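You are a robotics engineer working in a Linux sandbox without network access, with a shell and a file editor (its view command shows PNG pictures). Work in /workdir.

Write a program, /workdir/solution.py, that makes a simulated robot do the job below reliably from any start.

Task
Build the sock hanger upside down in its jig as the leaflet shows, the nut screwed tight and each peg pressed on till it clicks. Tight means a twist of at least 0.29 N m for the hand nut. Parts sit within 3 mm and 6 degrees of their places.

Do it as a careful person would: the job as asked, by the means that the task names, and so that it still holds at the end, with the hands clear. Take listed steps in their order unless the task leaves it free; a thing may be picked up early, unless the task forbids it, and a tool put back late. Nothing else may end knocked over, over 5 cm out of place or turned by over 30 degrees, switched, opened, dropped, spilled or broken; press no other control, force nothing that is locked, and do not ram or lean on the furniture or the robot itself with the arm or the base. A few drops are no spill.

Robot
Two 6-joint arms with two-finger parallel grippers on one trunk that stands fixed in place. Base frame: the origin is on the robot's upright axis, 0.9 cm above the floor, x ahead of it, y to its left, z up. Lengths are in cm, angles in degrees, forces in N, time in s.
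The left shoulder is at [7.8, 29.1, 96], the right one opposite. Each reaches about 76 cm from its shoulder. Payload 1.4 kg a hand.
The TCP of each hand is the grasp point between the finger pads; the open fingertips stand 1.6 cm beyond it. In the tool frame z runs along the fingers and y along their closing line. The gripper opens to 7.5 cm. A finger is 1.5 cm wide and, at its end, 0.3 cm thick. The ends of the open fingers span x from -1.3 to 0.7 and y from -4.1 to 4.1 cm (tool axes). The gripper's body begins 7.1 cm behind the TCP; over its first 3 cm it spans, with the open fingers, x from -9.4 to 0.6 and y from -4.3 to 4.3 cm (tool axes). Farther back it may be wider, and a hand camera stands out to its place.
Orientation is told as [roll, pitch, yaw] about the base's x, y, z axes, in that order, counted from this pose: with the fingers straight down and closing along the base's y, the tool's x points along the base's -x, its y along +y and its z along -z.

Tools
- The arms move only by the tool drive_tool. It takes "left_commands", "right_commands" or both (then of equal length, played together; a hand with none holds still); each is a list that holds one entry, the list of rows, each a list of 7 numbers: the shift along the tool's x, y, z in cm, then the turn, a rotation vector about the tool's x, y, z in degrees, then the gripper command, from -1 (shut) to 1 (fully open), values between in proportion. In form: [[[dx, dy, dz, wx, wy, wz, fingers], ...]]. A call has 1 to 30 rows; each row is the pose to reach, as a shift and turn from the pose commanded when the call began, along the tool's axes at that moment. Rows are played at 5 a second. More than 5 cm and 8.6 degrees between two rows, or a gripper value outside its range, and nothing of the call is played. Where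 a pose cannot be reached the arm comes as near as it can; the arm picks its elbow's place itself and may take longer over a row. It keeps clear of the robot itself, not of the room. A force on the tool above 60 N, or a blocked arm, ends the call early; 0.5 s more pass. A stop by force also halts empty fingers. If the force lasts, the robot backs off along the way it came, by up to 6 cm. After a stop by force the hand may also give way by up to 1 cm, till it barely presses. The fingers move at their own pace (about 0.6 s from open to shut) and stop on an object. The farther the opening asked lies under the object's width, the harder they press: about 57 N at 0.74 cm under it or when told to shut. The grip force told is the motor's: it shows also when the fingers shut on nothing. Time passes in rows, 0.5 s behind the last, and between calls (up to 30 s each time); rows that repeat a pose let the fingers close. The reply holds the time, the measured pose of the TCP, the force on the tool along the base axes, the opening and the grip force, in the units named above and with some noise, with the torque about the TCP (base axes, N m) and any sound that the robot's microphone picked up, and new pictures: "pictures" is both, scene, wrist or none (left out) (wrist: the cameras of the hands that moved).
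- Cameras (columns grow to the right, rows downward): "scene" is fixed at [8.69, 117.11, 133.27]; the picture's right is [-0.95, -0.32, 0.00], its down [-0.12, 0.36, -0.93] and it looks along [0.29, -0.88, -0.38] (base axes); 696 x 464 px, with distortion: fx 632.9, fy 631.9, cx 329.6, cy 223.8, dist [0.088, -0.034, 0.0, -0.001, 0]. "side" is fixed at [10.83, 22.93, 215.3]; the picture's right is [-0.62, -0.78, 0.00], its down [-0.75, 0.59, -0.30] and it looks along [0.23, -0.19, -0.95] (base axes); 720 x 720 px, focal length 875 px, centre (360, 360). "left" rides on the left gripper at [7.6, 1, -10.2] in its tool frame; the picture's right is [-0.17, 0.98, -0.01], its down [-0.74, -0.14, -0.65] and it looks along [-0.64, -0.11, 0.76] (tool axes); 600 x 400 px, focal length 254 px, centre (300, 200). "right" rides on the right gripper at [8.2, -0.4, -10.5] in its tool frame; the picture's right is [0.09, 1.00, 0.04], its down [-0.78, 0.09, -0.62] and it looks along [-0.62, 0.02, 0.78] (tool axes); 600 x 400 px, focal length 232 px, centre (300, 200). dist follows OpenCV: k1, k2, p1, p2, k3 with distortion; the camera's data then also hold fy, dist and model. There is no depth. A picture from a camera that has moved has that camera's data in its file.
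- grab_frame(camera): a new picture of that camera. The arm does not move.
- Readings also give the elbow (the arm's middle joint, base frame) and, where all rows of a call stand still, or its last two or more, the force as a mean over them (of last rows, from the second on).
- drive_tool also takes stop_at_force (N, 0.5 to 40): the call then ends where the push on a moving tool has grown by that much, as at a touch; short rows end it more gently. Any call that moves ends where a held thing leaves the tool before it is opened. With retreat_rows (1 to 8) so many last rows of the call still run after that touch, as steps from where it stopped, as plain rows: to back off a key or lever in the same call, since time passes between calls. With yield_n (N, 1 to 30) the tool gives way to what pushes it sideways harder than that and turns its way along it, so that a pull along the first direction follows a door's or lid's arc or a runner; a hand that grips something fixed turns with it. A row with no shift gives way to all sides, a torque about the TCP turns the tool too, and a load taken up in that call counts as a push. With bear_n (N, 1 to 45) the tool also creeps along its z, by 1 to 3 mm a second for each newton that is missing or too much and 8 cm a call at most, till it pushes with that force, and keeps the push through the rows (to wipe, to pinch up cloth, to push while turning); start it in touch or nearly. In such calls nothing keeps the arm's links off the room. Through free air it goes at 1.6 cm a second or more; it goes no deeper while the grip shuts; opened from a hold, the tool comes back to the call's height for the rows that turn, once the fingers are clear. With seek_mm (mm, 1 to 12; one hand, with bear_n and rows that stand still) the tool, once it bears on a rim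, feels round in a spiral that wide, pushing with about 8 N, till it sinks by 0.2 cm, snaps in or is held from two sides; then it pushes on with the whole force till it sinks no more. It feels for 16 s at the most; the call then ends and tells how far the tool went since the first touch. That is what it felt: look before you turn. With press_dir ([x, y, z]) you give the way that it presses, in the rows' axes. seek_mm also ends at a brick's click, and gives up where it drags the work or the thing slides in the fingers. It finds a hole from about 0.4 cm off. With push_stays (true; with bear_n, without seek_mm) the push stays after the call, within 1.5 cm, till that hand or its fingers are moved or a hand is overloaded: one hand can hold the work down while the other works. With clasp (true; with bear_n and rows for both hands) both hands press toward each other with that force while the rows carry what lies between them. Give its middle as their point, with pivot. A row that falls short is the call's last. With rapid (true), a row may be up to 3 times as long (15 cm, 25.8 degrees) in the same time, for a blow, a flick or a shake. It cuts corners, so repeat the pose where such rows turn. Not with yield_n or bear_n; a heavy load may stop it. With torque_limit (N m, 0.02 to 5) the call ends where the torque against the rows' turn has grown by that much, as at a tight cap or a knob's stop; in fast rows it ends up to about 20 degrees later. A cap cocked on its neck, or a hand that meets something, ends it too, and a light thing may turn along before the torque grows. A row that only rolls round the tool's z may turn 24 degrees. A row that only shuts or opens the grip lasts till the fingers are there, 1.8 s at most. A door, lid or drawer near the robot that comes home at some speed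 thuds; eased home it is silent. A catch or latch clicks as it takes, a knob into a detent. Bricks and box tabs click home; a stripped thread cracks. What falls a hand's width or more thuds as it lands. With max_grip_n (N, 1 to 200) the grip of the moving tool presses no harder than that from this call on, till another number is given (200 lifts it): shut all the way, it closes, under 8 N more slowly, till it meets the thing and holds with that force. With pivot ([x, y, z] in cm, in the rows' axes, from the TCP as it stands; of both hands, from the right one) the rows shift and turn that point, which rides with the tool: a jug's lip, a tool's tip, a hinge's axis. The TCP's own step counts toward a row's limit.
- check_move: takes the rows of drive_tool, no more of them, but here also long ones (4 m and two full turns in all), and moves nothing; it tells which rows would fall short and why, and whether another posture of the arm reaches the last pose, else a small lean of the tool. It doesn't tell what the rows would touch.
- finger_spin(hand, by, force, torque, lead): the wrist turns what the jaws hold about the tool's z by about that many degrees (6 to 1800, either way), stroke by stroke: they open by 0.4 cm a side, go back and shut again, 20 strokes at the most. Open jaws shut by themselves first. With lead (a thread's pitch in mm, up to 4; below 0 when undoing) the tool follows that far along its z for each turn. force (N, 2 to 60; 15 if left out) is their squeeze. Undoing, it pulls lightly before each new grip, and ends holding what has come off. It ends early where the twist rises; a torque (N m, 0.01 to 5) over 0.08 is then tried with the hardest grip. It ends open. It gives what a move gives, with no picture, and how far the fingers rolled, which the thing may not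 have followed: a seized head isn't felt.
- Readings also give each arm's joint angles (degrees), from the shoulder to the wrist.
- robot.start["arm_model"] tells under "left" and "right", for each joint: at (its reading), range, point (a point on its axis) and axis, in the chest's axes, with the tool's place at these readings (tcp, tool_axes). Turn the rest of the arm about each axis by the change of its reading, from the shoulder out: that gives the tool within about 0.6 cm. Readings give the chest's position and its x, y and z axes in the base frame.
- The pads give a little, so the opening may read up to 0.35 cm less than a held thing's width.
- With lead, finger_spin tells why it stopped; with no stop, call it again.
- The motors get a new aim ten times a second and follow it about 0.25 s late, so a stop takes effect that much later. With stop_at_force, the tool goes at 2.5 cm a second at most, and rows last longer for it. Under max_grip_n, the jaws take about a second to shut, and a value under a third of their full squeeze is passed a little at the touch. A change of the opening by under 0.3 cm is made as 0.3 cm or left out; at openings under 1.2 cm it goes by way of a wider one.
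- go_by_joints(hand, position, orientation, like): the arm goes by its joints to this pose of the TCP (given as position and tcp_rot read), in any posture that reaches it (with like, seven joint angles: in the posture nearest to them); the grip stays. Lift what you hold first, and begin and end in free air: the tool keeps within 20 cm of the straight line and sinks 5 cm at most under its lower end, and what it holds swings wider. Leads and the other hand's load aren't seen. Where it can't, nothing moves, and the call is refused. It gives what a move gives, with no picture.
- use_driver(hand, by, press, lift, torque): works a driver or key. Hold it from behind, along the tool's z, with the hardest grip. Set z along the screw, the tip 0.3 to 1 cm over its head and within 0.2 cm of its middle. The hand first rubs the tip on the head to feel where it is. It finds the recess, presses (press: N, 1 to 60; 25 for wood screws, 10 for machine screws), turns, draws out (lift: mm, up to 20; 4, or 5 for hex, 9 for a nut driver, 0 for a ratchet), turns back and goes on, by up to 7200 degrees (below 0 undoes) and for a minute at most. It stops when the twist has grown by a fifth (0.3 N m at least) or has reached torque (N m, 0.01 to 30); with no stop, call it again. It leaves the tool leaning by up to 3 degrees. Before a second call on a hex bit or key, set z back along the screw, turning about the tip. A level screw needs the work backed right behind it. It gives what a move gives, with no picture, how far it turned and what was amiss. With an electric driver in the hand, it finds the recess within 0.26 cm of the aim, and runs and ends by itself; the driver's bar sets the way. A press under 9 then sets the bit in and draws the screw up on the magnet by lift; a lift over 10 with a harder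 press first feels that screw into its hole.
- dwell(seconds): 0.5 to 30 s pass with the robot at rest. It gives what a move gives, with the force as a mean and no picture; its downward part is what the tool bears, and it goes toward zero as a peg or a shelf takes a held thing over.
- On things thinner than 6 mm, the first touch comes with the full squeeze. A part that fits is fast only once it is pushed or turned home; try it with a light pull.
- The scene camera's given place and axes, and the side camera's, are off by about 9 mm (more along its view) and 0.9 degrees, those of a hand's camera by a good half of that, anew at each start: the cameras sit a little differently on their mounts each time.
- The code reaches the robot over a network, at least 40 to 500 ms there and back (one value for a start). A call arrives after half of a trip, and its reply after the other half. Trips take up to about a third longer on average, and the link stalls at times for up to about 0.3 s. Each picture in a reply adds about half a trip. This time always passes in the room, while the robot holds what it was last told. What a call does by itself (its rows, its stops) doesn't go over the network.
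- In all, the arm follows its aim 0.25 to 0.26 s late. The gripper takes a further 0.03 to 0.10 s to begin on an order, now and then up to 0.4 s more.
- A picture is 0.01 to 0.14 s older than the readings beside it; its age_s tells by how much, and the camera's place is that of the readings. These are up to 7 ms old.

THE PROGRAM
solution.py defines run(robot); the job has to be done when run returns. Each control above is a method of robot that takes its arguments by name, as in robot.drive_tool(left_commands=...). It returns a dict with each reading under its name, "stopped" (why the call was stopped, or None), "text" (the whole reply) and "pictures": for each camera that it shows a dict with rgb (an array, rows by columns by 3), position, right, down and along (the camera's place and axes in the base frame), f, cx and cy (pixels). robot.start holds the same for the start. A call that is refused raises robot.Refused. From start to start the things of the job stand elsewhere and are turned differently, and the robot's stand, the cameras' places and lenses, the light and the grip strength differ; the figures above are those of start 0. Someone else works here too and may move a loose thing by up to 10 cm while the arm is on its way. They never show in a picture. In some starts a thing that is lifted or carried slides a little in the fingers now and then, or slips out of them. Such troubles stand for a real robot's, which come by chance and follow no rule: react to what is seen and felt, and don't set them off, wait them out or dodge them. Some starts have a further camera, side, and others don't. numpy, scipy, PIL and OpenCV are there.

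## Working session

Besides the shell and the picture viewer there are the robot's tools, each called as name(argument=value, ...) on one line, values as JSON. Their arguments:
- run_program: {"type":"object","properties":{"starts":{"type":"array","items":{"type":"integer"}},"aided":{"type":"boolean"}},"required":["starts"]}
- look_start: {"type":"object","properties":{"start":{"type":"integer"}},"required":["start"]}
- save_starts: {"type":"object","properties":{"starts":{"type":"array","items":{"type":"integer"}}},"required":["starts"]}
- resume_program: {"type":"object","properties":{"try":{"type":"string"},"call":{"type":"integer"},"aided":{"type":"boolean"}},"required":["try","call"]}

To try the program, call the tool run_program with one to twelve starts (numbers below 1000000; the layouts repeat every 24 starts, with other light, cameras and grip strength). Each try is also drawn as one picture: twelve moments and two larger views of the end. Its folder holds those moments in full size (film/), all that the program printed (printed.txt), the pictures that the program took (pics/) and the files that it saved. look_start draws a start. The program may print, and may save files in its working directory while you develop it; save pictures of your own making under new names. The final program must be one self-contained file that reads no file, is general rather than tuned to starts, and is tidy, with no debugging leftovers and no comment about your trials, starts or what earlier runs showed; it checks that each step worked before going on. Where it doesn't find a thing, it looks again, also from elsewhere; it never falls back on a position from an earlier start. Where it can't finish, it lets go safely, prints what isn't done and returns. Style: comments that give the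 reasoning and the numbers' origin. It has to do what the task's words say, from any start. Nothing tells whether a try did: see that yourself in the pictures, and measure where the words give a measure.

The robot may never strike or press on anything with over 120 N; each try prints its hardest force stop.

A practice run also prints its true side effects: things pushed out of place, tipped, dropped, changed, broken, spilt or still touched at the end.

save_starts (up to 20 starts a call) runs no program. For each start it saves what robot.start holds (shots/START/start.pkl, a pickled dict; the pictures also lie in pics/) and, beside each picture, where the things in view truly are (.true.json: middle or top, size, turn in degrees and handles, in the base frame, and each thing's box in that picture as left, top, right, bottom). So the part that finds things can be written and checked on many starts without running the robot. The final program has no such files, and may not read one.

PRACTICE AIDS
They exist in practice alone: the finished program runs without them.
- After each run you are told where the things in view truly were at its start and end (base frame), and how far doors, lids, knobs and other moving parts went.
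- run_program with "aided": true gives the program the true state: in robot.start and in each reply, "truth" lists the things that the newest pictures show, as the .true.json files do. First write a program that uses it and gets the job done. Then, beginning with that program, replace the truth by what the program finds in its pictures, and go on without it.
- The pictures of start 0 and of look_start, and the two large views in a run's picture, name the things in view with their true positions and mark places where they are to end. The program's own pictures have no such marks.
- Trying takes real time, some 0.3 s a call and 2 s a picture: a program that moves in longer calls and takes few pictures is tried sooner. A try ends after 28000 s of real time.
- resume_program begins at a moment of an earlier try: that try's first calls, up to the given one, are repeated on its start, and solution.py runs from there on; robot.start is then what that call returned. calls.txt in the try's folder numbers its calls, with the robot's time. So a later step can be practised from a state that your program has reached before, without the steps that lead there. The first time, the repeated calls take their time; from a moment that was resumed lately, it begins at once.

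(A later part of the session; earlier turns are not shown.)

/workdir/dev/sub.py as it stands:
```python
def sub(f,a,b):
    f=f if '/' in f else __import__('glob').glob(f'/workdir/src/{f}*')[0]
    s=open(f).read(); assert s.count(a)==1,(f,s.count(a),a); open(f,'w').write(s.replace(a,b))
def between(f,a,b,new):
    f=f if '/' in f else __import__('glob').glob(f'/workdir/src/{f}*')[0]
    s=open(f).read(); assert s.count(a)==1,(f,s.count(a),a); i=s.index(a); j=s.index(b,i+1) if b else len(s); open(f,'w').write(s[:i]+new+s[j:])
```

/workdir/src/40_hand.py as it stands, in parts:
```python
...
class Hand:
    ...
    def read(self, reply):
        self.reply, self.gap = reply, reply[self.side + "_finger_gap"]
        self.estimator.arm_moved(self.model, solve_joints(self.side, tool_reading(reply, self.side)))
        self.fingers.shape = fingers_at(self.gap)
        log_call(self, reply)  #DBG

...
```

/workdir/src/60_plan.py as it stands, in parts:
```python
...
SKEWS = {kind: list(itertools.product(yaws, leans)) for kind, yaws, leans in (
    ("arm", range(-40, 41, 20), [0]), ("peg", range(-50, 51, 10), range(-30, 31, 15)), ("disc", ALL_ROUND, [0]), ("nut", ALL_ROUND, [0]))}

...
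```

```bash
cd /workdir && cat src/65_handling.py src/68_fasten.py
```

```text
# ---------------------------------------------------------------------------
# Handling: picking a part up, laying it down, and getting it onto its pin
# ---------------------------------------------------------------------------

# How far the pin, screw or stud that a part goes onto stands above the part's seat.
PIN_TOPS = {"arm": PIN_HEIGHT, "disc": SCREW_HEIGHT - ARM_HEIGHT, "nut": SCREW_HEIGHT - ARM_HEIGHT - DISC_HEIGHT,
            "peg": STUD_HEIGHT}


class Handler(Finder):
    def hole(self, part):
        """The mouth of a part's hole, in its own frame."""
        return X * ARM_HOLE * self.scale * (part.kind == "arm")

    def pick(self, leg):
        hand, part, grasp = leg.hand, leg.part, leg.grasp
        dbg("PICK", part.kind, part.material, hand.side, grasp.label, leg.skew, part.position, "cost %.1f" % leg.cost, "seat" if leg.seat else "relay")  #DBG

        approach, span, _ = grasp.askew(part.kind, *leg.skew)

        def tool(rise):
            return nudged(bearing(part) @ approach, Z * rise)

        planned = tool(0)
        self.travel(hand, hand.model.links_for(tool(3.5)), span * self.scale + SPARE, picture=True)
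        picture = hand.picture()
        self.track(hand, picture, hand.fingers, 30)
        self.scan(hand, picture)
        moved = inverse(planned) @ tool(0)
        if part not in self.things or norm(moved[:3, 3]) > 1.2 or norm(turn_of(moved[:3, :3])) > 15:
            raise Setback(f"the {part.kind} is not where it was")
        for _ in range(4):
            hand.move(tool(1.5), picture=True)
            self.estimator.loosen(part, doubt((0.1, 0.1, 0.02), 1))
            self.look(hand, [part])
            if norm((hand.model.pose - tool(0))[:2, 3]) < 0.35:
                break
        else:
            raise Setback(f"the hand does not get over the {part.kind}")
        if leg.skew[1] or hand.model.links[2] < -42 and part.kind != "arm":
            self.scoop(hand, part, grasp, tool(0))
        else:
            hand.move(tool(0))
            hand.settle(tool(0), within=0.12)
            self.shut(hand, part, grasp, tool(0))
        self.take(hand, part, grasp)
        hand.move(nudged(hand.model.pose, Z * 3.5), picture=True)
        self.check_hold(hand)
        dbg("  lifted gap", hand.gap, truth_of(part, self.scale))  #DBG

    def scoop(self, hand, part, grasp, tool):
        """Shut the fingers with their tips bearing lightly on the floor: for a leaning grip, or a stretched, unsteady arm."""
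        hand.follow([hand.model.links_for(tool), hand.model.links_for(nudged(tool, -Z * 0.6)) + hand.push_offset(tool[:3, 3], -Z * 2)])
        dbg("    scoop err", hand.model.pose[:3, 3] - tool[:3, 3])  #DBG
        for opening in np.arange(hand.gap - 1, grasp.width, -1.2):
            hand.grip(opening)
        dbg("    scoop err", hand.model.pose[:3, 3] - tool[:3, 3])  #DBG
        self.shut(hand, part, grasp, hand.model.pose)

    def shut(self, hand, part, grasp, tool):
        """Shut the fingers on a part, if they have got to their pose, and check that it is between them."""
        dbg("    at grasp err", hand.model.pose[:3, 3] - tool[:3, 3], truth_of(part, self.scale))  #DBG
        if norm((hand.model.pose - tool)[:3, 3]) > 0.55:
            raise Setback(f"the fingers do not get around the {part.kind}")
        hand.grip(0)
        if not max(0.2, grasp.width * self.scale - 0.75) < hand.gap < grasp.width * self.scale + 0.3:
            dbg("  gap", hand.gap)  #DBG
            hand.grip(max(hand.gap, grasp.width * self.scale) + SPARE)
            raise Setback(f"the fingers have missed the {part.kind}")

    def take(self, hand, part, grasp):
        """From now on the part rides with the hand, squared up and centred between its fingers."""
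        pinch = grasp.pinch[:3, 3]
        frame = inverse(hand.model.pose) @ part.pose @ pose(pinch)
        frame = nudged(frame, -Y * frame[1, 3], swing(frame[:3, :3] @ (frame[1, :3] * grasp.square), Y))
        part.frame, part.holder, part.mounted, hand.held = frame @ pose(-pinch), hand.model, False, part
        self.estimator.put(part, doubt((0.15, 0.07, 0.15), (2, 4, 2)))

    def check_hold(self, hand):
        """Find the held part in the fingers anew: it may have slid, or slipped out."""
        part, picture = hand.held, hand.picture()
        if hand.gap < 0.2:
            raise Setback(f"the {part.kind} is not in the fingers")
        if part.kind == "peg" and hand.gap < 3:  # the pads have rolled it till its sides or its jaws' backs lie flat on them
            along = part.frame[:3, 2]
            side = unit(np.cross(Y, along))
            frames = [pose(part.frame[:3, 3], np.array([x, np.cross(along, x), along]).T) for x in (side, np.cross(along, side))]
            merits = []
            for part.frame in frames:
                merits.append(self.fit(hand, picture, part).merit)
            part.frame = frames[np.argmax(merits)]
        for slide in (0.05, 0.3, 0.8):
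            self.estimator.loosen(part, doubt((slide, 0.02, slide), (0.5, 2 + 10 * slide, 0.5)))
            if self.track(hand, picture, part):
                return
        raise Setback(f"the {part.kind} sits oddly in the fingers")

    def let_go(self, hand, seat=None):
        """Take the push off, open the fingers and rise clear; the part stays where it is, or settles on its seat."""
        part = hand.held
        hand.relax()
        part.frame, part.holder, hand.held = part.pose, None, None
        self.estimator.put(part, doubt(0.2, 3))
        if seat:
            goal = seat.pose(self.scale)
            axes = goal[:3, :3] if part.kind == "arm" else turn(swing(part.pose[:3, 2], Z)) @ part.pose[:3, :3]
            # A nut that is not yet screwed on, or a peg that has not clicked, stands about 6 mm high.
            part.frame, part.mounted, seat.part = pose(goal[:3, 3] + Z * 0.6 * (not seat.fast), axes), True, part
            slack = doubt((0.05, 0.05, 0.05 if seat.fast else 0.3), (0.5, 0.5, 5 if part.kind == "peg" else 1))
            self.estimator.put(part, slack, seat.base)
        hand.grip(hand.gap + SPARE)
        hand.move(nudged(hand.model.pose, Z * 3.5), picture=True)

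    def lay_down(self, hand, tool):
        """Put the held part down with the tool at this pose, after a look that the spot is still free."""
        part = hand.held
        self.travel(hand, hand.model.links_for(nudged(tool, Z * 3.5)), picture=True)
        self.scan(hand, hand.picture())
        cloud = apply(tool @ part.frame, CLOUDS[part.kind] * self.scale)
        if self.heights(cloud, PARTS).any():
            raise Setback("something lies on the spot")
        tool = nudged(tool, Z * (self.table - cloud[:, 2].min()))
        hand.move(tool)
        hand.settle(tool, within=0.15, tries=1)
        self.let_go(hand)
        middle = self.middle(part)
        part.frame, slack = self.resting(part.kind, middle, heading(part.pose[:3, 2 if part.kind == "peg" else 0]), part)
        self.estimator.put(part, slack, self.jig)
        part.trust = 0.5
        self.scan(hand, hand.picture())
        dbg("  laid", part in self.things, truth_of(part, self.scale))  #DBG

    def rake(self, part, seats):
        """Slide a part along with the shut fingertips, and find it anew; tells whether there was a way to."""
        stroke, before = self.planner.stroke_for(part, seats), self.middle(part)
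        if stroke is None:
            return False
        hand, tool, shift = stroke
        self.travel(hand, hand.model.links_for(nudged(tool, Z * 3.5)), 0, picture=True)
        self.scan(hand, hand.picture())
        if part not in self.things or norm(self.middle(part) - before) > 1.2:
            raise Setback(f"the {part.kind} is not where it was")
        tool = nudged(tool, self.middle(part) - before)
        hand.settle(nudged(tool, Z * 0.8), within=0.2)
        press = hand.push_offset(apply(tool, SHUT_TIP.mean(0)), -Z * 3)
        path = [hand.model.links_for(nudged(tool, shift * share)) for share in np.linspace(0, 1, 14)]
        hand.follow(path[:1] + [links + press for links in path] + [hand.model.links_for(nudged(tool, shift + Z * 3.5))], picture=True)
        dbg("  RAKED", truth_of(part, self.scale), "yaw before", heading(part.pose[:3, 2 * (part.kind == "peg")]))  #DBG
        part.frame = nudged(part.frame, shift)
        self.lose(part)
        self.scan(hand, hand.picture())
        return True

    def over_seat(self, leg, rise):
        """The tool's pose that holds the part upright, this high over its seat."""
        goal = leg.seat.pose(self.scale)
        if leg.part.kind != "arm":  # a round part goes on at the heading that was planned for the tool
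            axes = (leg.end @ leg.part.frame)[:3, :3]
            goal = pose(goal[:3, 3], turn(swing(axes[:, 2], goal[:3, 2])) @ axes)
        return nudged(goal, Z * rise) @ inverse(leg.part.frame)

    def miss(self, part, seat):
        return apply(part.pose, self.hole(part)) - apply(seat.pose(self.scale), self.hole(part))

    def rattle(self, amount):
        """The hanger sits loosely in its jig, so it may have shifted as a whole."""
        self.estimator.loosen_together([thing for thing in self.things if thing.mounted], self.hub.position,
                                       amount**2 * doubt((0.02, 0.02, 0.01), (0.05, 0.05, 0.3)))

    def sight(self, leg):
        """How far the held part's hole is from its seat, by one picture of both."""
        hand, part, base = leg.hand, leg.part, leg.seat.base
        self.estimator.loosen(part, doubt((0.03, 0.02, 0.03), (0.3, 0.7, 0.3)))
        self.estimator.loosen(base, doubt((0.01, 0.01, 0.005), (0.03, 0.03, 0.1)))
        self.rattle(1)
        picture = hand.picture()
        if not self.track(hand, picture, part, 1):
            self.check_hold(hand)
        for thing in self.things:
            if thing.mounted:
                self.track(hand, picture, thing, 1 if thing is base else 5)
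        return self.miss(part, leg.seat)

    def thread(self, leg):
        """Get the held part's hole over its pin, which leaves less than a millimetre of room.

        The part is set down on the pin's top in small hops. Resting there, its height is known, so one picture
        tells the miss in both level directions. Each landing that fails rules out a spot, so the aim moves on.
        """
        hand, part = leg.hand, leg.part
        top = PIN_TOPS[part.kind] * self.scale
        # From how far off the hole finds the pin, the dips that hint at that and prove it, and the push that it
        # takes. A peg's socket begins with a funnel and then grips; the camera sees it from the side.
        catch, doubtful, sure, push = (0.15, -0.3, 0.13, 6) if part.kind == "peg" else (0.065, 0.06, 0.22, 3)
        self.travel(hand, hand.model.links_for(self.over_seat(leg, top + 2.2)), picture=True)
        self.check_hold(hand)
        self.look(hand, [self.jig])
        self.rattle(2)
        miss = self.sight(leg)
        spots = level_grid((0, 0), 0.6, 0.025).reshape(-1, 3)[:, :2]
        untried, aim, slide, levels, bias = np.ones(len(spots)), np.zeros(2), np.zeros(2), [], np.zeros(3)
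        for _ in range(5):
            for _ in range(3):
                hand.move(nudged(self.over_seat(leg, top + 0.6), bias), picture=True)
                miss = self.sight(leg)
                dbg("  hover", miss, truth_of(part, self.scale))  #DBG
                if norm((miss - bias)[:2]) < 0.4 and miss[2] < top + 1.2:
                    break
            for _ in range(6):
                hole = apply(part.frame, self.hole(part))
                target = apply(leg.seat.pose(self.scale), self.hole(part)) + bias + (*(aim - slide), top)
                hand.line_up(hole, target, catch / 2)
                hand.land(hole, target)
                hand.sink(hole, 2, 0.4, 2)
                miss = self.sight(leg)
                dbg("  land", miss, "want", bias + (*aim, top), truth_of(part, self.scale))  #DBG
                if doubtful < top + bias[2] - miss[2] < sure + 0.08 and norm(miss[:2]) < 0.45:  # see whether it goes on
                    hand.sink(hole, push, 0.4, 2.5)
                    miss = self.sight(leg)
                    dbg("  sink", miss, truth_of(part, self.scale))  #DBG
                if top + bias[2] - miss[2] > sure and norm(miss[:2]) < 0.5:
                    return
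                if norm(miss[:2]) > 0.7 or abs(miss[2] - top) > 0.4 or angle_between(part.pose[:3, 2], Z) > 3.5:
                    break
                ray = unit(target - hand.model.camera[:3, 3])
                spread = 0.2**2 * np.outer(ray, ray) + np.diag([0.05, 0.05, 0.08])**2  # a picture tells little of range
                gain = spread[2] / spread[2, 2]
                levels.append(miss[2] - top)
                landed = (miss - gain * levels[-1])[:2]
                slide = np.clip(slide + 0.4 * (landed - aim), -0.2, 0.2)
                bias, spread = gain * max(np.median(levels), -0.05), (spread - np.outer(gain, spread[2]))[:2, :2]
                untried *= 1 - 0.8 * ramp(norm(spots - landed), 1.4 * catch, 0.6 * catch)
                chance = untried * np.exp(-np.sqrt((spots @ np.linalg.inv(spread) * spots).sum(1)))
                aim = spots[ndimage.gaussian_filter(chance.reshape(49, 49), 26 * catch).argmax()]
            hand.move(nudged(hand.model.pose, Z * (top + 1 - self.miss(part, leg.seat)[2])))
        raise Setback(f"the {part.kind} did not find its pin")

    def lower(self, leg):
        """Slide an arm or the disc down its pin. An arm may come to rest on the hub's ribs; it drops in when let go."""
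        height = self.miss(leg.part, leg.seat)[2]
        for _ in range(4):
            if height < 0.3:
                return
            leg.hand.sink(Z, 2, height, 2.5)
            height, before = self.sight(leg)[2], height
            dbg("  lower", self.miss(leg.part, leg.seat), truth_of(leg.part, self.scale))  #DBG
            if before - 0.1 < height < 0.9:
                return
        if height > 0.9:
            raise Setback(f"the {leg.part.kind} does not go down")


# ---------------------------------------------------------------------------
# Fastening: the nut's thread and the pegs' snaps
# ---------------------------------------------------------------------------

class Fastener(Handler):
    # The nut runs down at under 0.05 N m. Once it is down, the twist grows by 0.02 N m a degree and the
    # thread bears over 1.4 N m, so TIGHT is well above the 0.29 N m that are asked and well below harm.
    SNUG, TIGHT = 0.2, 0.5

    def grips_on(self, seat, low, high, width):
        """The ways to grip a round part on its seat: a hand, a grasp, and its longest clockwise run of yaws."""
        grips, middle = [], seat.pose(self.scale)[:3, 3]
        for hand, tilt in itertools.product(self.hands, (0, 12, 24, 34, 42)):
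            grasp, runs = Grasp(0, low, high, 0, tilt, width, 0), [[]]
            for yaw in range(180, -180, -7):
                links = hand.model.links_for(pose(middle, turn(Z * yaw)) @ grasp.tool)
                if joint_room(links) > 5 and self.cost_at(hand, links, width + SPARE, self.obstacles(hand, seat.part)) < 3:
                    runs[-1].append(yaw)
                else:
                    runs.append([])
            if any(runs):
                grips.append((hand, grasp, max(runs, key=len)))
        if not grips:
            raise Setback(f"no hand reaches the {seat.part.kind}")
        return grips

    def watch(self, hand, seat):
        """See how far down a part on its seat has come; tells whether it showed."""
        self.estimator.loosen(seat.part, doubt((0.02, 0.02, 0.15), 0.2))
        self.rattle(3)
        return self.look(hand, [self.jig, self.hub, seat.base, seat.part])[-1]

    def close_on(self, hand, part, grasp, yaw):
        tool = pose(part.position, turn(Z * yaw)) @ grasp.tool
        hand.settle(tool, within=0.16, tries=4)
        self.shut(hand, part, grasp, tool)

    def tighten(self, seat):
        """Screw the nut down stroke by stroke. The tool has to lean to reach it, so it swings about the screw."""
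        nut, snug = seat.part, False
        hand, grasp, yaws = max(self.grips_on(seat, 0.4, 1.3, 2 * NUT_RADIUS), key=lambda grip: len(grip[2]) - 8 * grip[1].cost)
        opening = grasp.width * self.scale + 1.5 * SPARE
        dbg("TIGHTEN", hand.side, grasp.label, yaws[0], yaws[-1])  #DBG

        def path(angles, rise):
            return [hand.model.links_for(pose(nut.position + Z * rise, turn(Z * yaw)) @ grasp.tool) for yaw in angles]

        self.travel(hand, path(yaws, 3.5)[0], opening, picture=True)
        for _ in range(3600 // (7 * len(yaws))):  # the thread is under six turns long
            seen = self.watch(hand, seat)
            dbg("  stroke", seen, snug, self.miss(nut, seat), truth_of(nut, self.scale))  #DBG
            self.close_on(hand, nut, grasp, yaws[0])
            # A stop takes effect late, so the last stroke is a slow one.
            angles = np.arange(yaws[0], yaws[:8][-1], -1.8) if snug else yaws
            stopped = hand.turn_till(path(angles, -0.1), self.TIGHT if snug else self.SNUG)
            hand.relax()
            hand.grip(opening)
            if stopped and snug:
                hand.move(nudged(hand.model.pose, Z * 3.5), picture=True)
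                self.watch(hand, seat)
                dbg("  TIGHT", self.miss(nut, seat), truth_of(nut, self.scale))  #DBG
                return self.miss(nut, seat)[2] < 0.4
            snug, reached = stopped, heading(np.cross(hand.model.pose[:3, 1], Z))
            hand.follow(path([yaw for yaw in yaws[:0:-1] if yaw > reached] + yaws[:1], 0.2), picture=True)
        return False

    def click(self, hand, peg):
        """Press a peg that stands on its stud, harder each time, till it snaps home; tells whether it did."""
        joints, start = hand.model.joints, hand.model.pose
        offset = hand.push_offset(peg.position, -Z)
        # Push fits take up to 38 N, but the robot counts a joint that trails by 30 degrees as blocked.
        most = min(45, 29 / np.abs(offset).max())
        with contextlib.suppress(Setback):
            for force in np.linspace(9, most, round(most / 3) - 2):
                hand.play([joints + force * offset])
                dbg("  press %.0f" % force, hand.reply[hand.side + "_force"], (hand.model.pose - start)[:3, 3], "snap" in hand.reply["text"])  #DBG
                if "snap" in hand.reply["text"] or norm((hand.model.pose - start)[:3, 3]) > 2.5:
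                    break
        return "snap" in hand.reply["text"]

    def press_home(self, seat):
        """A level tool presses with only 20 N; for more, grip the peg anew from above."""
        peg = seat.part
        hand, grasp, yaws = min(self.grips_on(seat, 2.6, 4.2, 2 * PEG_RADIUS), key=lambda grip: grip[1].cost + 1 / len(grip[2]))
        yaw, opening = yaws[len(yaws) // 2], grasp.width * self.scale + SPARE
        self.travel(hand, hand.model.links_for(pose(peg.position + Z * 4, turn(Z * yaw)) @ grasp.tool), opening, picture=True)
        self.watch(hand, seat)
        self.close_on(hand, peg, grasp, yaw)
        snapped = self.click(hand, peg)
        hand.relax()
        hand.grip(opening)
        hand.move(nudged(hand.model.pose, Z * 4), picture=True)
        return self.watch(hand, seat) and self.miss(peg, seat)[2] < 0.2 or snapped
```

```bash
cd /workdir && cat src/70_job.py src/90_dbg.py; cat dev/build.py dev/ready.py dev/resume.py dev/story.sh
```

```text
# ---------------------------------------------------------------------------
# The job, in the leaflet's order: the arms on the hub's pins, the disc, the
# nut, yellow pegs on the inner studs, blue ones on the outer, red on the nut
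# ---------------------------------------------------------------------------

class Job(Fastener):
    def __init__(self, robot):
        super().__init__(robot)
        self.planner, self.seats, self.troubles = Planner(self), {}, (Setback, robot.Refused)

    def seats_for(self, material, built):
        """The leaflet's places for the parts of a colour, on what has been built so far."""
        if material == "teal":
            places = [(self.hub, pose(axes=turn(Z * 90 * k)) @ pose(X * (PIN_RADIUS - ARM_HOLE))) for k in range(4)]
        elif material == "orange":
            places = [(self.hub, pose(Z * ARM_HEIGHT))]
        elif material == "dark":
            places = [(built["orange"][0].part, pose(Z * DISC_HEIGHT))]
        elif material == "red":
            places = [(built["dark"][0].part, pose(Z * NUT_HEIGHT))]
        else:
            places = [(arm.part, pose((ARM_STUDS[material], 0, ARM_HEIGHT))) for arm in built["teal"]]
        return [Seat(*place) for place in places]

    def confirm(self, hand, seat):
        """Check that a part shows on its seat, from other sides too if need be. If not, it is loose again, or lost."""
        part, picture = seat.part, hand.picture()
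        for attempt in range(4):
            if attempt:
                hand, picture = self.inspect(self.middle(part))
            for thing in (self.jig, seat.base):
                self.track(hand, picture, thing)
            there, free = (self.fit(hand, picture, part, doubt(slack, 8 * slack)) for slack in (0, 0.4))
            shift = norm(apply(free.pose - there.pose, self.hole(part)))
            askew = free.support > 0.7 and free.merit > there.merit + 0.12 and shift > 0.4
            dbg("  CONFIRM", "%.2f/%.2f %.2f/%.2f shift %.2f" % (there.support, free.support, there.merit, free.merit, shift), truth_of(part, self.scale))  #DBG
            if askew and attempt:
                break
            if not askew and self.track(hand, picture, part) or part.kind == "peg" and seat.fast:
                return
        seat.part, seat.fast, part.mounted = None, False, False
        if askew:
            part.frame = free.pose
            self.estimator.put(part, doubt(0.2, 3), seat.base)
        else:
            self.lose(part)
        raise Setback(f"the {part.kind} did not stay on its seat")

    def mount(self, leg):
        hand, part, seat = leg.hand, leg.part, leg.seat
        self.thread(leg)
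        if part.kind == "peg":
            seat.fast = self.click(hand, part)
            if not seat.fast:
                hand.relax()
                if norm(self.sight(leg)[:2]) > 0.5:
                    raise Setback("the peg has slipped off its stud")
        elif part.kind != "nut":
            self.lower(leg)
            seat.fast = True
        self.let_go(hand, seat)
        self.confirm(hand, seat)

    def carry(self, leg):
        self.planner.mistrust[leg.hand, leg.grasp] += 2  # it stays only if the leg fails
        self.pick(leg)
        if leg.seat:
            self.mount(leg)
            self.planner.mistrust.clear()
        else:
            self.lay_down(leg.hand, leg.end)
            self.planner.mistrust[leg.hand, leg.grasp] -= 2

    def make_ready(self):
        """Fetch a part that is out of reach, or that the finished hanger would keep the fingers from; tells whether none is left."""
        built, ghosts = {}, []
        for material, (kind, count) in KIT.items():
            self.gather(material, count)
            seats = built[material] = self.seats_for(material, built)
            for seat in seats:
                seat.part = Thing(kind, SHAPES[kind], material, seat.pose(self.scale))
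                seat.part.mounted = True
                ghosts.append(seat.part)
            for part in self.loose(material) if kind != "arm" else ():
                later = self.planner.plan(part, seats, True, ghosts)
                hemmed_in = not later or later.cost > 8 and norm(part.position - self.jig.position) < 22
                now = hemmed_in and self.planner.plan(part, seats, True, direct=False)
                if hemmed_in: dbg("CLEAR?", material, part.position, later and round(later.cost, 1), now and round(now.cost, 1))  #DBG
                if now and (not later or later.cost > now.cost + 1):
                    self.carry(now)
                    return False
                if not later and not self.planner.plan(part, seats, False) and self.rake(part, seats):
                    return False
        return True

    def advance(self, material, seats):
        """Take a loose part of a colour one step toward one of these seats."""
        self.gather(material, len(seats))
        parts = self.loose(material)
        # Far seats first: the hand has to reach over the near ones.
        for seat in sorted(seats, key=lambda seat: -norm(seat.pose(self.scale)[:2, 3])):
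            for relays, limit in ((False, 9), (True, math.inf)):
                legs = [self.planner.plan(part, [seat], relays) for part in parts]
                legs = [leg for leg in legs if leg and leg.cost < limit]
                if legs:
                    self.carry(min(legs, key=lambda leg: leg.cost))
                    return
        if not any(self.rake(part, seats) for part in parts):
            raise Setback(f"no {material} {KIT[material][0]} is in sight and in reach")

    def fill(self, material):
        """Take the next step with the parts of a colour; tells whether they are all fast on their seats."""
        seats = self.seats.setdefault(material, self.seats_for(material, self.seats))
        for seat in seats:
            if seat.part and not seat.fast:
                if seat.tried:
                    self.confirm(self.inspect(seat.part.position)[0], seat)
                seat.tried = True
                seat.fast = self.tighten(seat) if seat.part.kind == "nut" else self.press_home(seat)
                break
        else:
            if not all(seat.part for seat in seats):
                self.advance(material, [seat for seat in seats if seat.part is None])
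        checkpoint(self, material + str(sum(bool(seat.part) + bool(seat.fast) for seat in seats) / 2))  #DBG
        return all(seat.fast for seat in seats)

    def recover(self):
        """Lift the hands out of trouble, and lay down what they still hold."""
        for hand in self.hands:
            if not hand.parked:
                hand.relax()
                if not hand.held and hand.opening < hand.gap + 0.1:
                    hand.grip(hand.gap + SPARE)
                hand.move(nudged(hand.model.pose, Z * np.clip(self.table + 20 - hand.model.pose[2, 3], 0, 3.5)))
            if hand.held and hand.gap < 0.2:
                self.lose(hand.held)
                hand.held = None
            elif hand.held:
                self.lay_down(hand, self.planner.spot_for(hand))

    def persist(self, step, *arguments):
        """Repeat a step till it tells that it is done; after a setback, get clear first."""
        setback = None
        for _ in range(40):
            try:
                if setback:
                    self.recover()
                setback = None
                if step(*arguments):
                    return
            except self.troubles as trouble:
                setback = trouble
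                dbg("SETBACK", setback); DBG["setbacks"] += 1; assert DBG["setbacks"] < DBG["most"]  #DBG
        raise setback or Setback("it makes no headway")

    def build(self):
        for step in (self.survey, self.take_stock, self.make_ready):
            self.persist(step)
        for material in KIT:
            self.persist(self.fill, material)

    def withdraw(self):
        """Put down what is still held, and park both hands clear of the work."""
        self.recover()
        for hand in self.hands:
            if not hand.parked:
                self.travel(hand, hand.park)
        return True

    def undone(self):
        counts = {material: count - sum(seat.fast for seat in self.seats.get(material, ())) for material, (_, count) in KIT.items()}
        return ", ".join(f"{count} {material} {KIT[material][0]}(s)" for material, count in counts.items() if count)


def run(robot):
    job = Job(robot)
    try:
        job.build()
        print("The sock hanger is built: the nut is tight and every peg is home.")
    except job.troubles as trouble:
        print(f"Stopped, as {trouble}. Not fixed in place: {job.undone()}.")
    with contextlib.suppress(*job.troubles):
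        job.persist(job.withdraw)
    flush_pic()  #DBG
def draw_fit(im, fit, k, org=(0, 0)):
    if not hasattr(fit, 'dbg'): return
    pixels, normals, misses, left, found, trust, hits = fit.dbg
    if len(pixels) != len(fit.border): return
    for p, n, m, l, h, b in zip(pixels, normals, misses, left, hits, fit.border):
        q = (p + n * (m - l) + .5 - org) * k - .5
        cv2.circle(im, (int(q[0] * 8), int(q[1] * 8)), 6 if k < 2.5 else 9, ((0, 255, 0) if b else (255, 255, 0)) if h else ((0, 0, 255) if b else (255, 0, 255)), -1, cv2.LINE_AA, 3)


def crop_fit(fit, size=400, more=()):
    pic = fit.picture
    px = fit.dbg[0] if hasattr(fit, 'dbg') else pic.project(fit.thing.position[None])[0]
    c = (px.min(0) + px.max(0)) / 2; r = max((px.max(0) - px.min(0)).max() / 2 + 8, 25)
    k = size / (2 * r); org = c - r + .5
    M = np.array([[k, 0, (.5 - org[0]) * k - .5], [0, k, (.5 - org[1]) * k - .5]])
    im = cv2.warpAffine(np.clip(pic.rgb[..., ::-1], 0, 255).astype(np.uint8), M, (size, size), flags=cv2.INTER_CUBIC)
    for f in (fit, *more): draw_fit(im, f, k, org)
    return im




import os, pickle, time, sys
np.set_printoptions(precision=2, suppress=True, linewidth=250, legacy="1.25")
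DBG = dict(calls=-2, pic=None, n=0, im=None, on=True, truth=None, clock=0., setbacks=0, most=7)


def dbg(*a):
    if DBG['on']: print(*a, file=open('dbg.txt', 'a'))


def log_call(hand, r):
    DBG['calls'] += 1; DBG['truth'] = r.get('truth'); DBG['clock'] = r['clock']
    ex = [l for l in r['text'].split('\n') if l.strip() and not l.startswith(('left_', 'right_', 'chest', 'clock', 'left joints allow', 'right joints allow', 'pictures', 'picture'))]
    f = sys._getframe(2); names = []
    while f and len(names) < 4: names.append(f.f_code.co_name); f = f.f_back
    if hasattr(hand, 'aim'):
        dbg('   .', 't%.1f' % r['clock'], hand.side[0], '<'.join(n for n in names if n not in ('play', 'follow')), hand.model.pose[:3, 3], 'lag', (hand.aim - hand.model.joints).round(1), 'F', r[hand.side + '_force'], 'gap', hand.gap, r['stopped'] or '', ex or '')


def flush_pic():
    if DBG['im'] is not None:
        os.makedirs('v', exist_ok=True); cv2.imwrite('v/%03d.jpg' % DBG['n'], DBG['im'], [cv2.IMWRITE_JPEG_QUALITY, 88])


def log_fit(hand, picture, fit):
    if not DBG['on']: return
    if DBG['pic'] is not picture:
        flush_pic(); DBG['pic'] = picture; DBG['n'] += 1
        DBG['im'] = cv2.resize(np.clip(picture.rgb[..., ::-1], 0, 255).astype(np.uint8), None, fx=2, fy=2, interpolation=cv2.INTER_CUBIC)
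    if fit is not None and fit.outline > 15:
        draw_fit(DBG['im'], fit, 2)
        dbg('      v%d' % DBG['n'], fit.thing.kind, fit.thing.material, 'sup %.2f out %.0f shown %.2f sur %.1f' % (fit.support, fit.outline, fit.shown, fit.surprise), fit.change)


NAMES = dict(arm='hanger arm', disc='clamp disc', nut='hand nut', peg='swivel peg', hub='hanger hub', board='pin board')
MIDS = dict(arm=1.02, disc=0.41, nut=1.27, peg=2.68, hub=-1.63, board=0.8)


def truth_of(thing, scale, frame=None):
    if not DBG['truth'] or thing.kind not in NAMES: return ''
    frame = thing.pose if frame is None else frame
    c = apply(frame, Z * MIDS[thing.kind] * scale)
    L = [t for t in DBG['truth'] if t['name'] == NAMES[thing.kind]]
    if not L: return ''
    t = min(L, key=lambda t: norm(t['centre'] - c))
    return 'TRUE-est %s tilt %s/%.0f yaw %s/%.0f foot %s' % (t['centre'] - c, t['tilt'], angle_between(frame[:3, 2], Z), t['yaw'], heading(frame[:3, 0]), t['foot_top_z'])


def log_lead(hand, went, step):
    if DBG['on']: print(hand.side, *np.concatenate([hand.model.joints, hand.aim - hand.model.joints, went, step]).round(2), file=open('lead.txt', 'a'))


def checkpoint(W, name, *more):
    rb = W.hands[0].robot
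    if not DBG['on']: return
    for h in W.hands: h.robot = None
    tr, W.troubles = W.troubles, None
    import types
    m = sys.modules.setdefault(Thing.__module__, types.ModuleType(Thing.__module__))
    for k, v in globals().items():
        if isinstance(v, type) and v.__module__ == Thing.__module__: setattr(m, k, v)
    pickle.dump((W, *more), open(name + '.pkl', 'wb')); dbg("SAVED", name, "clock", DBG["clock"])
    for h in W.hands: h.robot = rb
    W.troubles = tr


def restore(robot, path):
    import types
    m = sys.modules.setdefault(Thing.__module__, types.ModuleType(Thing.__module__))
    for k, v in globals().items():
        if isinstance(v, type) and v.__module__ == Thing.__module__: setattr(m, k, v)
    W, *more = pickle.load(open(path, 'rb'))
    for h in W.hands: h.robot = robot; h.__dict__.setdefault('friction', h.LEAD.copy())
    W.troubles = (Setback, robot.Refused) if robot else (Setback,); W.planner.mistrust = collections.Counter()
    for m, seats in W.seats.items():
        for s in seats: s.__dict__.setdefault('fast', bool(s.part) and m in ('teal', 'orange')); s.__dict__.setdefault('tried', False)
    return (W, *more)


import glob,sys,re
final='final' in sys.argv
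extra=[a for a in sys.argv[1:] if a.endswith('.py')]
out=[]
for f in sorted(glob.glob('/workdir/src/*.py'))+extra:
    if final and '_dbg' in f: continue
    for l in open(f):
        if final and l.rstrip().endswith('#DBG'): continue
        out.append(l)
s=''.join(out).rstrip()+'\n'
compile(s,'solution.py','exec')
open('/workdir/solution.py','w').write(s); print(s.count('\n'),'lines')


def run(robot):
    job = Job(robot)
    try:
        job.persist(job.survey); job.persist(job.take_stock)
        for k in range(7):
            try:
                if job.make_ready(): break
            except job.troubles as e:
                dbg('SETBACK', e); job.recover()
            checkpoint(job, 'ready%d' % k)
    finally:
        flush_pic()


def run(robot):
    import glob, re
    for f in sorted(glob.glob('/workdir/runs/*/dbg.txt'))[::-1]:
        names = [m.group(1) for m in re.finditer(r'SAVED (\S+) clock (\S+)', open(f).read()) if abs(float(m.group(2)) - robot.start['clock']) < 0.051]
        if names:
            job, *_ = restore(robot, f.replace('dbg.txt', names[-1] + '.pkl'))
            if norm(np.subtract(job.hands[0].reply['left_position'], robot.start['left_position'])) < 1.5 and norm(np.subtract(job.hands[1].reply['right_position'], robot.start['right_position'])) < 1.5: break
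    else:
        raise SystemExit('no checkpoint')
    dbg('RESUME', f, names)
    try:
        if not job.seats: job.persist(job.make_ready)
        for m in KIT:
            job.persist(job.fill, m)
            if m == globals().get('UNTIL'): return
        job.persist(job.withdraw)
    finally:
        flush_pic()
#!/bin/bash
# story.sh RUN START : short story of a run
grep -v "^   \|^fixture" /workdir/runs/*$1_start$2/dbg.txt | sed 's/ foot.*//; s/TRUE-est/T/; s/  */ /g; s/\[ /[/g' | cut -c1-${3:-150}
```

```bash
cd /workdir && python - <<'E'
exec(open('/workdir/dev/sub.py').read())
sub('60','range(-30, 31, 15)','(-15, 0, 15)')
E
python dev/build.py
```

```text
2447 lines
```

run_program(starts=[1,2], aided=true)

```text
start 1: the program crashed; ended at 604 s after 323 calls; force stops 0; side effects: hanger nut is still touched; picture: runs/024_start1/film.png
truly, at the start (base frame, cm): hanger arm middle [47.1, 7.4, 75.4], turned -170.0 degrees; hanger arm middle [66.1, 11.6, 75.4], turned 134.0 degrees; hanger arm middle [38.2, 17.1, 75.4], turned -74.0 degrees; hanger arm middle [64.8, 21.1, 75.4], turned 15.0 degrees; clamp disc middle [46.2, 17.2, 74.8], turned 146.0 degrees; swivel peg middle [52.9, -38.6, 76.0], turned -130.0 degrees; swivel peg middle [34.7, -40.1, 75.1], turned 57.0 degrees; swivel peg middle [63.2, -39.0, 75.1], turned 106.0 degrees; swivel peg middle [51.0, -54.4, 75.1], turned 52.0 degrees; swivel peg middle [52.5, -18.6, 76.1], turned -133.0 degrees; swivel peg middle [43.5, -49.8, 75.1], turned 167.0 degrees; swivel peg middle [42.4, -32.3, 76.0], turned 163.0 degrees; swivel peg middle [34.4, -51.4, 75.1], turned 88.0 degrees; hand nut middle [34.2, -25.4, 75.7], turned -96.0 degrees; swivel peg middle [60.1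, -29.7, 75.1], turned -86.0 degrees; pin board middle [47.8, -35.7, 75.2], turned -85.0 degrees
truly, at the end (base frame, cm): hanger arm middle [57.1, -15.7, 83.6], turned -43.0 degrees; hanger arm middle [43.5, -2.7, 83.6], turned 135.0 degrees; hanger arm middle [56.6, -2.4, 83.6], turned 47.0 degrees; hanger arm middle [43.9, -16.2, 83.6], turned -132.0 degrees; clamp disc middle [50.3, -9.3, 84.1], turned -136.0 degrees; swivel peg middle [52.9, -38.6, 76.0], turned -130.0 degrees; swivel peg middle [34.7, -40.1, 75.1], turned 57.0 degrees; swivel peg middle [63.2, -39.0, 75.1], turned 106.0 degrees; swivel peg middle [51.0, -54.4, 75.1], turned 52.0 degrees; swivel peg middle [52.5, -18.6, 76.1], turned -133.0 degrees; swivel peg middle [43.5, -49.8, 75.1], turned 167.0 degrees; swivel peg middle [42.4, -32.3, 76.0], turned 163.0 degrees; swivel peg middle [34.4, -51.4, 75.1], turned 88.0 degrees; hand nut middle [50.2, -9.3, 86.7], turned 163.0 degrees; swivel peg middle [60.1, -29.7, 75.1], turned -86.0 degrees; hanger hub middle [50.2, -9.3, 80.6], turned -88.0 degrees
Traceback (most recent call last):
  File "solution.py", line 2314, in persist
    if step(*arguments):
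       ~~~~^^^^^^^^^^^^
  File "solution.py", line 2284, in fill
    seat.fast = self.tighten(seat) if seat.part.kind == "nut" else self.press_home(seat)
                ~~~~~~~~~~~~^^^^^^
  File "solution.py", line 2122, in tighten
    self.close_on(hand, nut, grasp, yaws[0])
    ~~~~~~~~~~~~~^^^^^^^^^^^^^^^^^^^^^^^^^^^
  File "solution.py", line 2106, in close_on
    self.shut(hand, part, grasp, tool)
    ~~~~~~~~~^^^^^^^^^^^^^^^^^^^^^^^^^
  File "solution.py", line 1882, in shut
    raise Setback(f"the fingers do not get around the {part.kind}")
<run_path>.Setback: the fingers do not get around the nut

During handling of the above exception, another exception occurred:

Traceback (most recent call last):
  File "solution.py", line 2343, in run
    job.build()
    ~~~~~~~~~^^
  File "solution.py", line 2325, in build
    self.persist(self.fill, material)
    ~~~~~~~~~~~~^^^^^^^^^^^^^^^^^^^^^
  File "solution.py", line 2318, in persist
    dbg("SETBACK", setback); DBG["setbacks"] += 1; assert DBG["setbacks"] < DBG["most"]  #DBG
                                                          ^^^^^^^^^^^^^^^^^^^^^^^^^^^^^
AssertionError

start 2: the program crashed; ended at 641 s after 339 calls; force stops 0; side effects: hanger arm is still touched; picture: runs/024_start2/film.png
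truly, at the start (base frame, cm): hanger arm middle [56.2, 8.6, 75.4], turned -97.0 degrees; hanger arm middle [23.4, 19.0, 75.4], turned -70.0 degrees; hanger arm middle [42.6, 24.7, 75.4], turned -167.0 degrees; hanger arm middle [36.9, 19.2, 75.4], turned -163.0 degrees; clamp disc middle [30.3, 26.6, 74.8], turned -9.0 degrees; swivel peg middle [39.8, -6.6, 76.1], turned -179.0 degrees; swivel peg middle [41.3, 13.0, 76.1], turned 177.0 degrees; swivel peg middle [29.1, -1.5, 76.1], turned -69.0 degrees; swivel peg middle [55.0, -25.4, 75.1], turned -11.0 degrees; swivel peg middle [38.0, -38.2, 75.1], turned 133.0 degrees; swivel peg middle [58.2, -33.8, 75.1], turned 7.0 degrees; swivel peg middle [46.4, -6.8, 76.1], turned -40.0 degrees; swivel peg middle [55.9, -11.4, 75.1], turned 15.0 degrees; hand nut middle [57.0, -2.4, 75.7], turned -128.0 degrees; swivel peg middle [23.6, 4.9, 75.1], turned -114.0 degrees; hanger hub middle [40.7, 3.3, 80.2], turned -85.0 degrees
truly, at the end (base frame, cm): hanger arm middle [50.2, 1.6, 76.4], turned -64.0 degrees; hanger arm middle [55.8, -15.6, 79.2], turned -150.0 degrees; hanger arm middle [46.2, 9.9, 82.8], turned 51.0 degrees; hanger arm middle [35.3, -3.4, 82.8], turned -129.0 degrees; clamp disc middle [30.3, 26.6, 74.8], turned -9.0 degrees; swivel peg middle [39.3, -6.7, 76.1], turned 179.0 degrees; swivel peg middle [41.3, 13.0, 76.1], turned 177.0 degrees; swivel peg middle [29.1, -1.5, 76.1], turned -69.0 degrees; swivel peg middle [55.0, -25.4, 75.1], turned -11.0 degrees; swivel peg middle [38.0, -38.2, 75.1], turned 133.0 degrees; swivel peg middle [58.2, -33.8, 75.1], turned 7.0 degrees; swivel peg middle [47.6, -6.4, 76.1], turned 34.0 degrees; swivel peg middle [51.8, -31.4, 75.1], turned -89.0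 degrees; hand nut middle [58.8, -1.6, 75.7], turned -98.0 degrees; swivel peg middle [23.6, 4.9, 75.1], turned -114.0 degrees; pin board middle [39.2, -24.0, 75.2], turned -85.0 degrees
Traceback (most recent call last):
  File "solution.py", line 2314, in persist
    if step(*arguments):
       ~~~~^^^^^^^^^^^^
  File "solution.py", line 2288, in fill
    self.advance(material, [seat for seat in seats if seat.part is None])
    ~~~~~~~~~~~~^^^^^^^^^^^^^^^^^^^^^^^^^^^^^^^^^^^^^^^^^^^^^^^^^^^^^^^^^
  File "solution.py", line 2271, in advance
    self.carry(min(legs, key=lambda leg: leg.cost))
    ~~~~~~~~~~^^^^^^^^^^^^^^^^^^^^^^^^^^^^^^^^^^^^^
  File "solution.py", line 2231, in carry
    self.pick(leg)
    ~~~~~~~~~^^^^^
  File "solution.py", line 1866, in pick
    self.check_hold(hand)
    ~~~~~~~~~~~~~~~^^^^^^
  File "solution.py", line 1914, in check_hold
    raise Setback(f"the {part.kind} sits oddly in the fingers")
<run_path>.Setback: the arm sits oddly in the fingers

During handling of the above exception, another exception occurred:

Traceback (most recent call last):
  File "solution.py", line 2343, in run
    job.build()
    ~~~~~~~~~^^
  File "solution.py", line 2325, in build
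    self.persist(self.fill, material)
    ~~~~~~~~~~~~^^^^^^^^^^^^^^^^^^^^^
  File "solution.py", line 2318, in persist
    dbg("SETBACK", setback); DBG["setbacks"] += 1; assert DBG["setbacks"] < DBG["most"]  #DBG
                                                          ^^^^^^^^^^^^^^^^^^^^^^^^^^^^^
AssertionError
```

```bash
cd /workdir && dev/story.sh 024 1 140 | head -120
```

```text
STOCK 1.056 [('dark', 2, 0.0), ('yellow', 2, 0.3), ('blue', 2, 0.3), ('blue', 2.0, 0.3), ('blue', 1.7, 0.3), ('teal', 2, 0.13), ('teal', 2, 
SAVED stock clock 68.4
PICK arm teal left (-0.765, 1.22, -120, 20) (0, 0) [46.81 7.51 74.36] cost 19.5 relay
 lifted gap 0.5 T [0.55 -0.26 -0.13] tilt 1/1 yaw -169.0/-169
 laid True T [0.39 -0.14 -0.05] tilt 0/1 yaw 0.0/1
SAVED teal0.0 clock 98.8
PICK arm teal right (-2.4, 0.22, 0, 34) (0, 0) [52.01 7.93 74.38] cost 2.3 seat
 lifted gap 1.53 T [0.49 -0.26 -0.22] tilt 1/1 yaw 0.0/1
 hover [-0.03 -0.08 1.64] T [0.38 -0.22 0.01] tilt 0/1 yaw -43.0/-42
 land [-0.02 0.06 0.18] want [0. 0. 1.11] T [0.44 -0.23 0. ] tilt 0/1 yaw -44.0/-43
 CONFIRM 0.92/0.96 0.78/0.81 shift 0.22 T [0.28 -0.23 0.06] tilt 0/0 yaw -44.0/-42
SAVED teal1.0 clock 135.5
PICK arm teal left (-2.4, 0.22, 0, 12) (0, 0) [37.7 17.17 74.42] cost 11.9 relay
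 lifted gap 1.53 T [0.43 -0. -0.16] tilt 1/0 yaw -74.0/-73
 laid True T [0.48 -0.14 -0.06] tilt 0/0 yaw 0.0/1
SAVED teal1.0 clock 166.1
PICK arm teal right (-2.4, 0.22, 0, 34) (0, 0) [47.92 8.14 74.39] cost 1.7 seat
 lifted gap 1.53 T [0.45 -0.2 -0.12] tilt 0/1 yaw 0.0/1
 hover [-0.06 -0.22 1.38] T [0.42 -0.02 -0.03] tilt 1/1 yaw 47.0/47
 land [-0.05 -0.04 0.75] want [0. 0. 1.11] T [0.41 0. -0. ] tilt 1/1 yaw 47.0/47
 lower [-0.03 -0. 0.8 ] T [0.47 -0.01 -0.05] tilt 1/1 yaw 47.0/47
 CONFIRM 0.93/0.95 0.80/0.82 shift 0.19 T [0.37 -0.04 0.06] tilt 0/0 yaw 47.0/47
SAVED teal2.0 clock 208.4
PICK arm teal left (-2.4, 0.22, 0, 34) (0, 0) [64.35 21.38 74.36] cost 13.3 relay
 lifted gap 1.53 T [0.59 -0.26 -0.19] tilt 1/1 yaw 15.0/16
 laid True T [0.55 0.06 -0.11] tilt 0/0 yaw -90.0/-90
SAVED teal2.0 clock 237.0
PICK arm teal right (-2.4, 0.22, 180, 34) (0, 0) [39.95 16.24 74.44] cost 2.8 seat
 lifted gap 1.55 T [0.43 -0.03 -0.27] tilt 0/1 yaw -91.0/-91
 hover [-0.23 -0.13 1.35] T [0.25 -0.05 -0.12] tilt 0/0 yaw -133.0/-132
 land [-0.1 0.06 0.78] want [0. 0. 1.1] T [0.28 0.01 -0.11] tilt 0/0 yaw -132.0/-132
 lower [-0.06 -0.1 0.09] T [0.27 -0.05 -0.03] tilt 0/0 yaw -133.0/-132
 CONFIRM 0.99/0.99 0.78/0.80 shift 0.21 T [0.19 -0.11 0.09] tilt 0/0 yaw -133.0/-132
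SAVED teal3.0 clock 279.5
PICK arm teal left (-2.4, 0.22, 180, 44) (0, 0) [65.55 11.82 74.44] cost 2.6 seat
 lifted gap 1.53 T [0.25 0.01 -0.38] tilt 0/1 yaw 134.0/134
 hover [-0.01 0.15 1.52] T [0.42 -0.09 -0.13] tilt 1/1 yaw 137.0/138
 land [0.33 -0.1 1.28] want [0. 0. 1.1] T [0.41 -0.06 -0.14] tilt 1/1 yaw 137.0/138
 land [-0.08 0.13 0.91] want [-0.11 0.11 1.28] T [0.41 0.01 -0.15] tilt 0/0 yaw 137.0/138
 lower [0.11 -0.02 0.87] T [0.41 0.04 -0.08] tilt 1/1 yaw 137.0/138
 CONFIRM 0.98/0.99 0.78/0.73 shift 0.08 T [0.49 0.12 0.06] tilt 0/0 yaw 135.0/138
SAVED teal4.0 clock 332.3
PICK disc orange left (0, 0.2, 0, 44) (270, 0) [45.71 17.18 74.47] cost 1.8 seat
 lifted gap 5.78 T [0.64 -0.12 -0.18] tilt 0/1 yaw 146.0/-1
 hover [-0.03 -0.04 2.75] T [0.36 -0.11 -0.12] tilt 0/0 yaw -136.0/78
 land [-0.26 0.12 0.48] want [0. 0. 2.13] T [0.42 -0.1 -0.16] tilt 2/1 yaw -136.0/78
 lower [-0.1 0.01 0.17] T [0.57 -0.08 -0.14] tilt 1/1 yaw -135.0/78
 CONFIRM 0.94/0.93 0.80/0.79 shift 0.16 T [0.47 -0.09 0.02] tilt 0/0 yaw -135.0/78
SAVED orange1.0 clock 363.7
PICK nut dark right (0, 0.3, 0, 24) (45, 0) [34. -25.5 74.37] cost 1.3 seat
 lifted gap 2.74 T [0.15 0.05 0.01] tilt 0/1 yaw -97.0/-2
 hover [-0.16 0.18 1.88] T [0.39 -0.06 -0.12] tilt 1/0 yaw -121.0/-26
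 land [0.01 0.06 1. ] want [0. 0. 1.29] T [0.25 -0.06 -0.05] tilt 1/0 yaw -121.0/-26
 sink [0.05 0.07 0.98] T [0.24 -0.07 -0.03] tilt 0/0 yaw -121.0/-26
 CONFIRM 0.98/0.97 0.71/0.70 shift 0.09 T [0.29 -0.04 0.35] tilt 0/0 yaw -121.0/-26
SAVED dark0.5 clock 406.6
TIGHTEN right (0, 0.4, 0, 12) 138 -86
 stroke True False [-0.02 0.03 1.01] T [0.3 -0.09 -0.04] tilt 0/0 yaw -121.0/-26
SETBACK the fingers do not get around the nut
 CONFIRM 0.89/0.89 0.60/0.61 shift 0.03 T [0.31 -0.09 -0.03] tilt 0/0 yaw -123.0/-26
TIGHTEN right (0, 0.4, 0, 12) 138 -86
 stroke True False [-0.03 0.01 1.03] T [0.34 -0. -0.04] tilt 0/0 yaw -123.0/-27
SETBACK the fingers do not get around the nut
 CONFIRM 0.95/0.91 0.64/0.63 shift 0.10 T [0.33 -0.01 -0.04] tilt 0/0 yaw -125.0/-27
TIGHTEN right (0, 0.4, 0, 12) 138 -86
 stroke True False [-0.03 0.01 1.05] T [0.32 -0.01 -0.06] tilt 0/0 yaw -125.0/-26
SETBACK the fingers do not get around the nut
 CONFIRM 0.97/0.97 0.81/0.83 shift 0.06 T [0.33 -0.02 -0.15] tilt 0/0 yaw -126.0/-26
TIGHTEN right (0, 0.4, 0, 12) 138 -86
 stroke True False [-0.03 0. 1.06] T [0.33 -0.01 -0.16] tilt 0/0 yaw -126.0/-27
SETBACK the fingers do not get around the nut
 CONFIRM 0.91/0.91 0.82/0.82 shift 0.02 T [0.32 -0.11 -0.17] tilt 0/0 yaw -126.0/-27
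TIGHTEN right (0, 0.4, 0, 12) 131 -86
 stroke True False [-0.04 0. 1.05] T [0.34 -0.11 -0.15] tilt 0/0 yaw -126.0/-27
SETBACK the fingers do not get around the nut
 CONFIRM 0.94/0.96 0.62/0.63 shift 0.07 T [0.34 -0.1 -0.15] tilt 0/0 yaw -126.0/-27
TIGHTEN right (0, 0.4, 0, 12) 131 -86
 stroke True False [-0.04 -0. 1.03] T [0.35 -0.09 -0.13] tilt 0/0 yaw -126.0/-26
 stroke True False [-0.02 0.01 1. ] T [0.29 -0.03 -0.1 ] tilt 0/0 yaw 18.0/-27
 stroke True False [-0.03 0.01 0.9 ] T [0.27 -0.06 -0.11] tilt 0/0 yaw 162.0/-27
SETBACK the fingers do not get around the nut
 CONFIRM 1.00/1.00 0.75/0.77 shift 0.09 T [0.27 -0.07 -0.11] tilt 0/0 yaw 162.0/-27
TIGHTEN right (0, 0.4, 0, 12) 138 -86
 stroke True False [-0.03 0. 0.88] T [0.27 -0.06 -0.08] tilt 0/0 yaw 162.0/-27
SETBACK the fingers do not get around the nut
```

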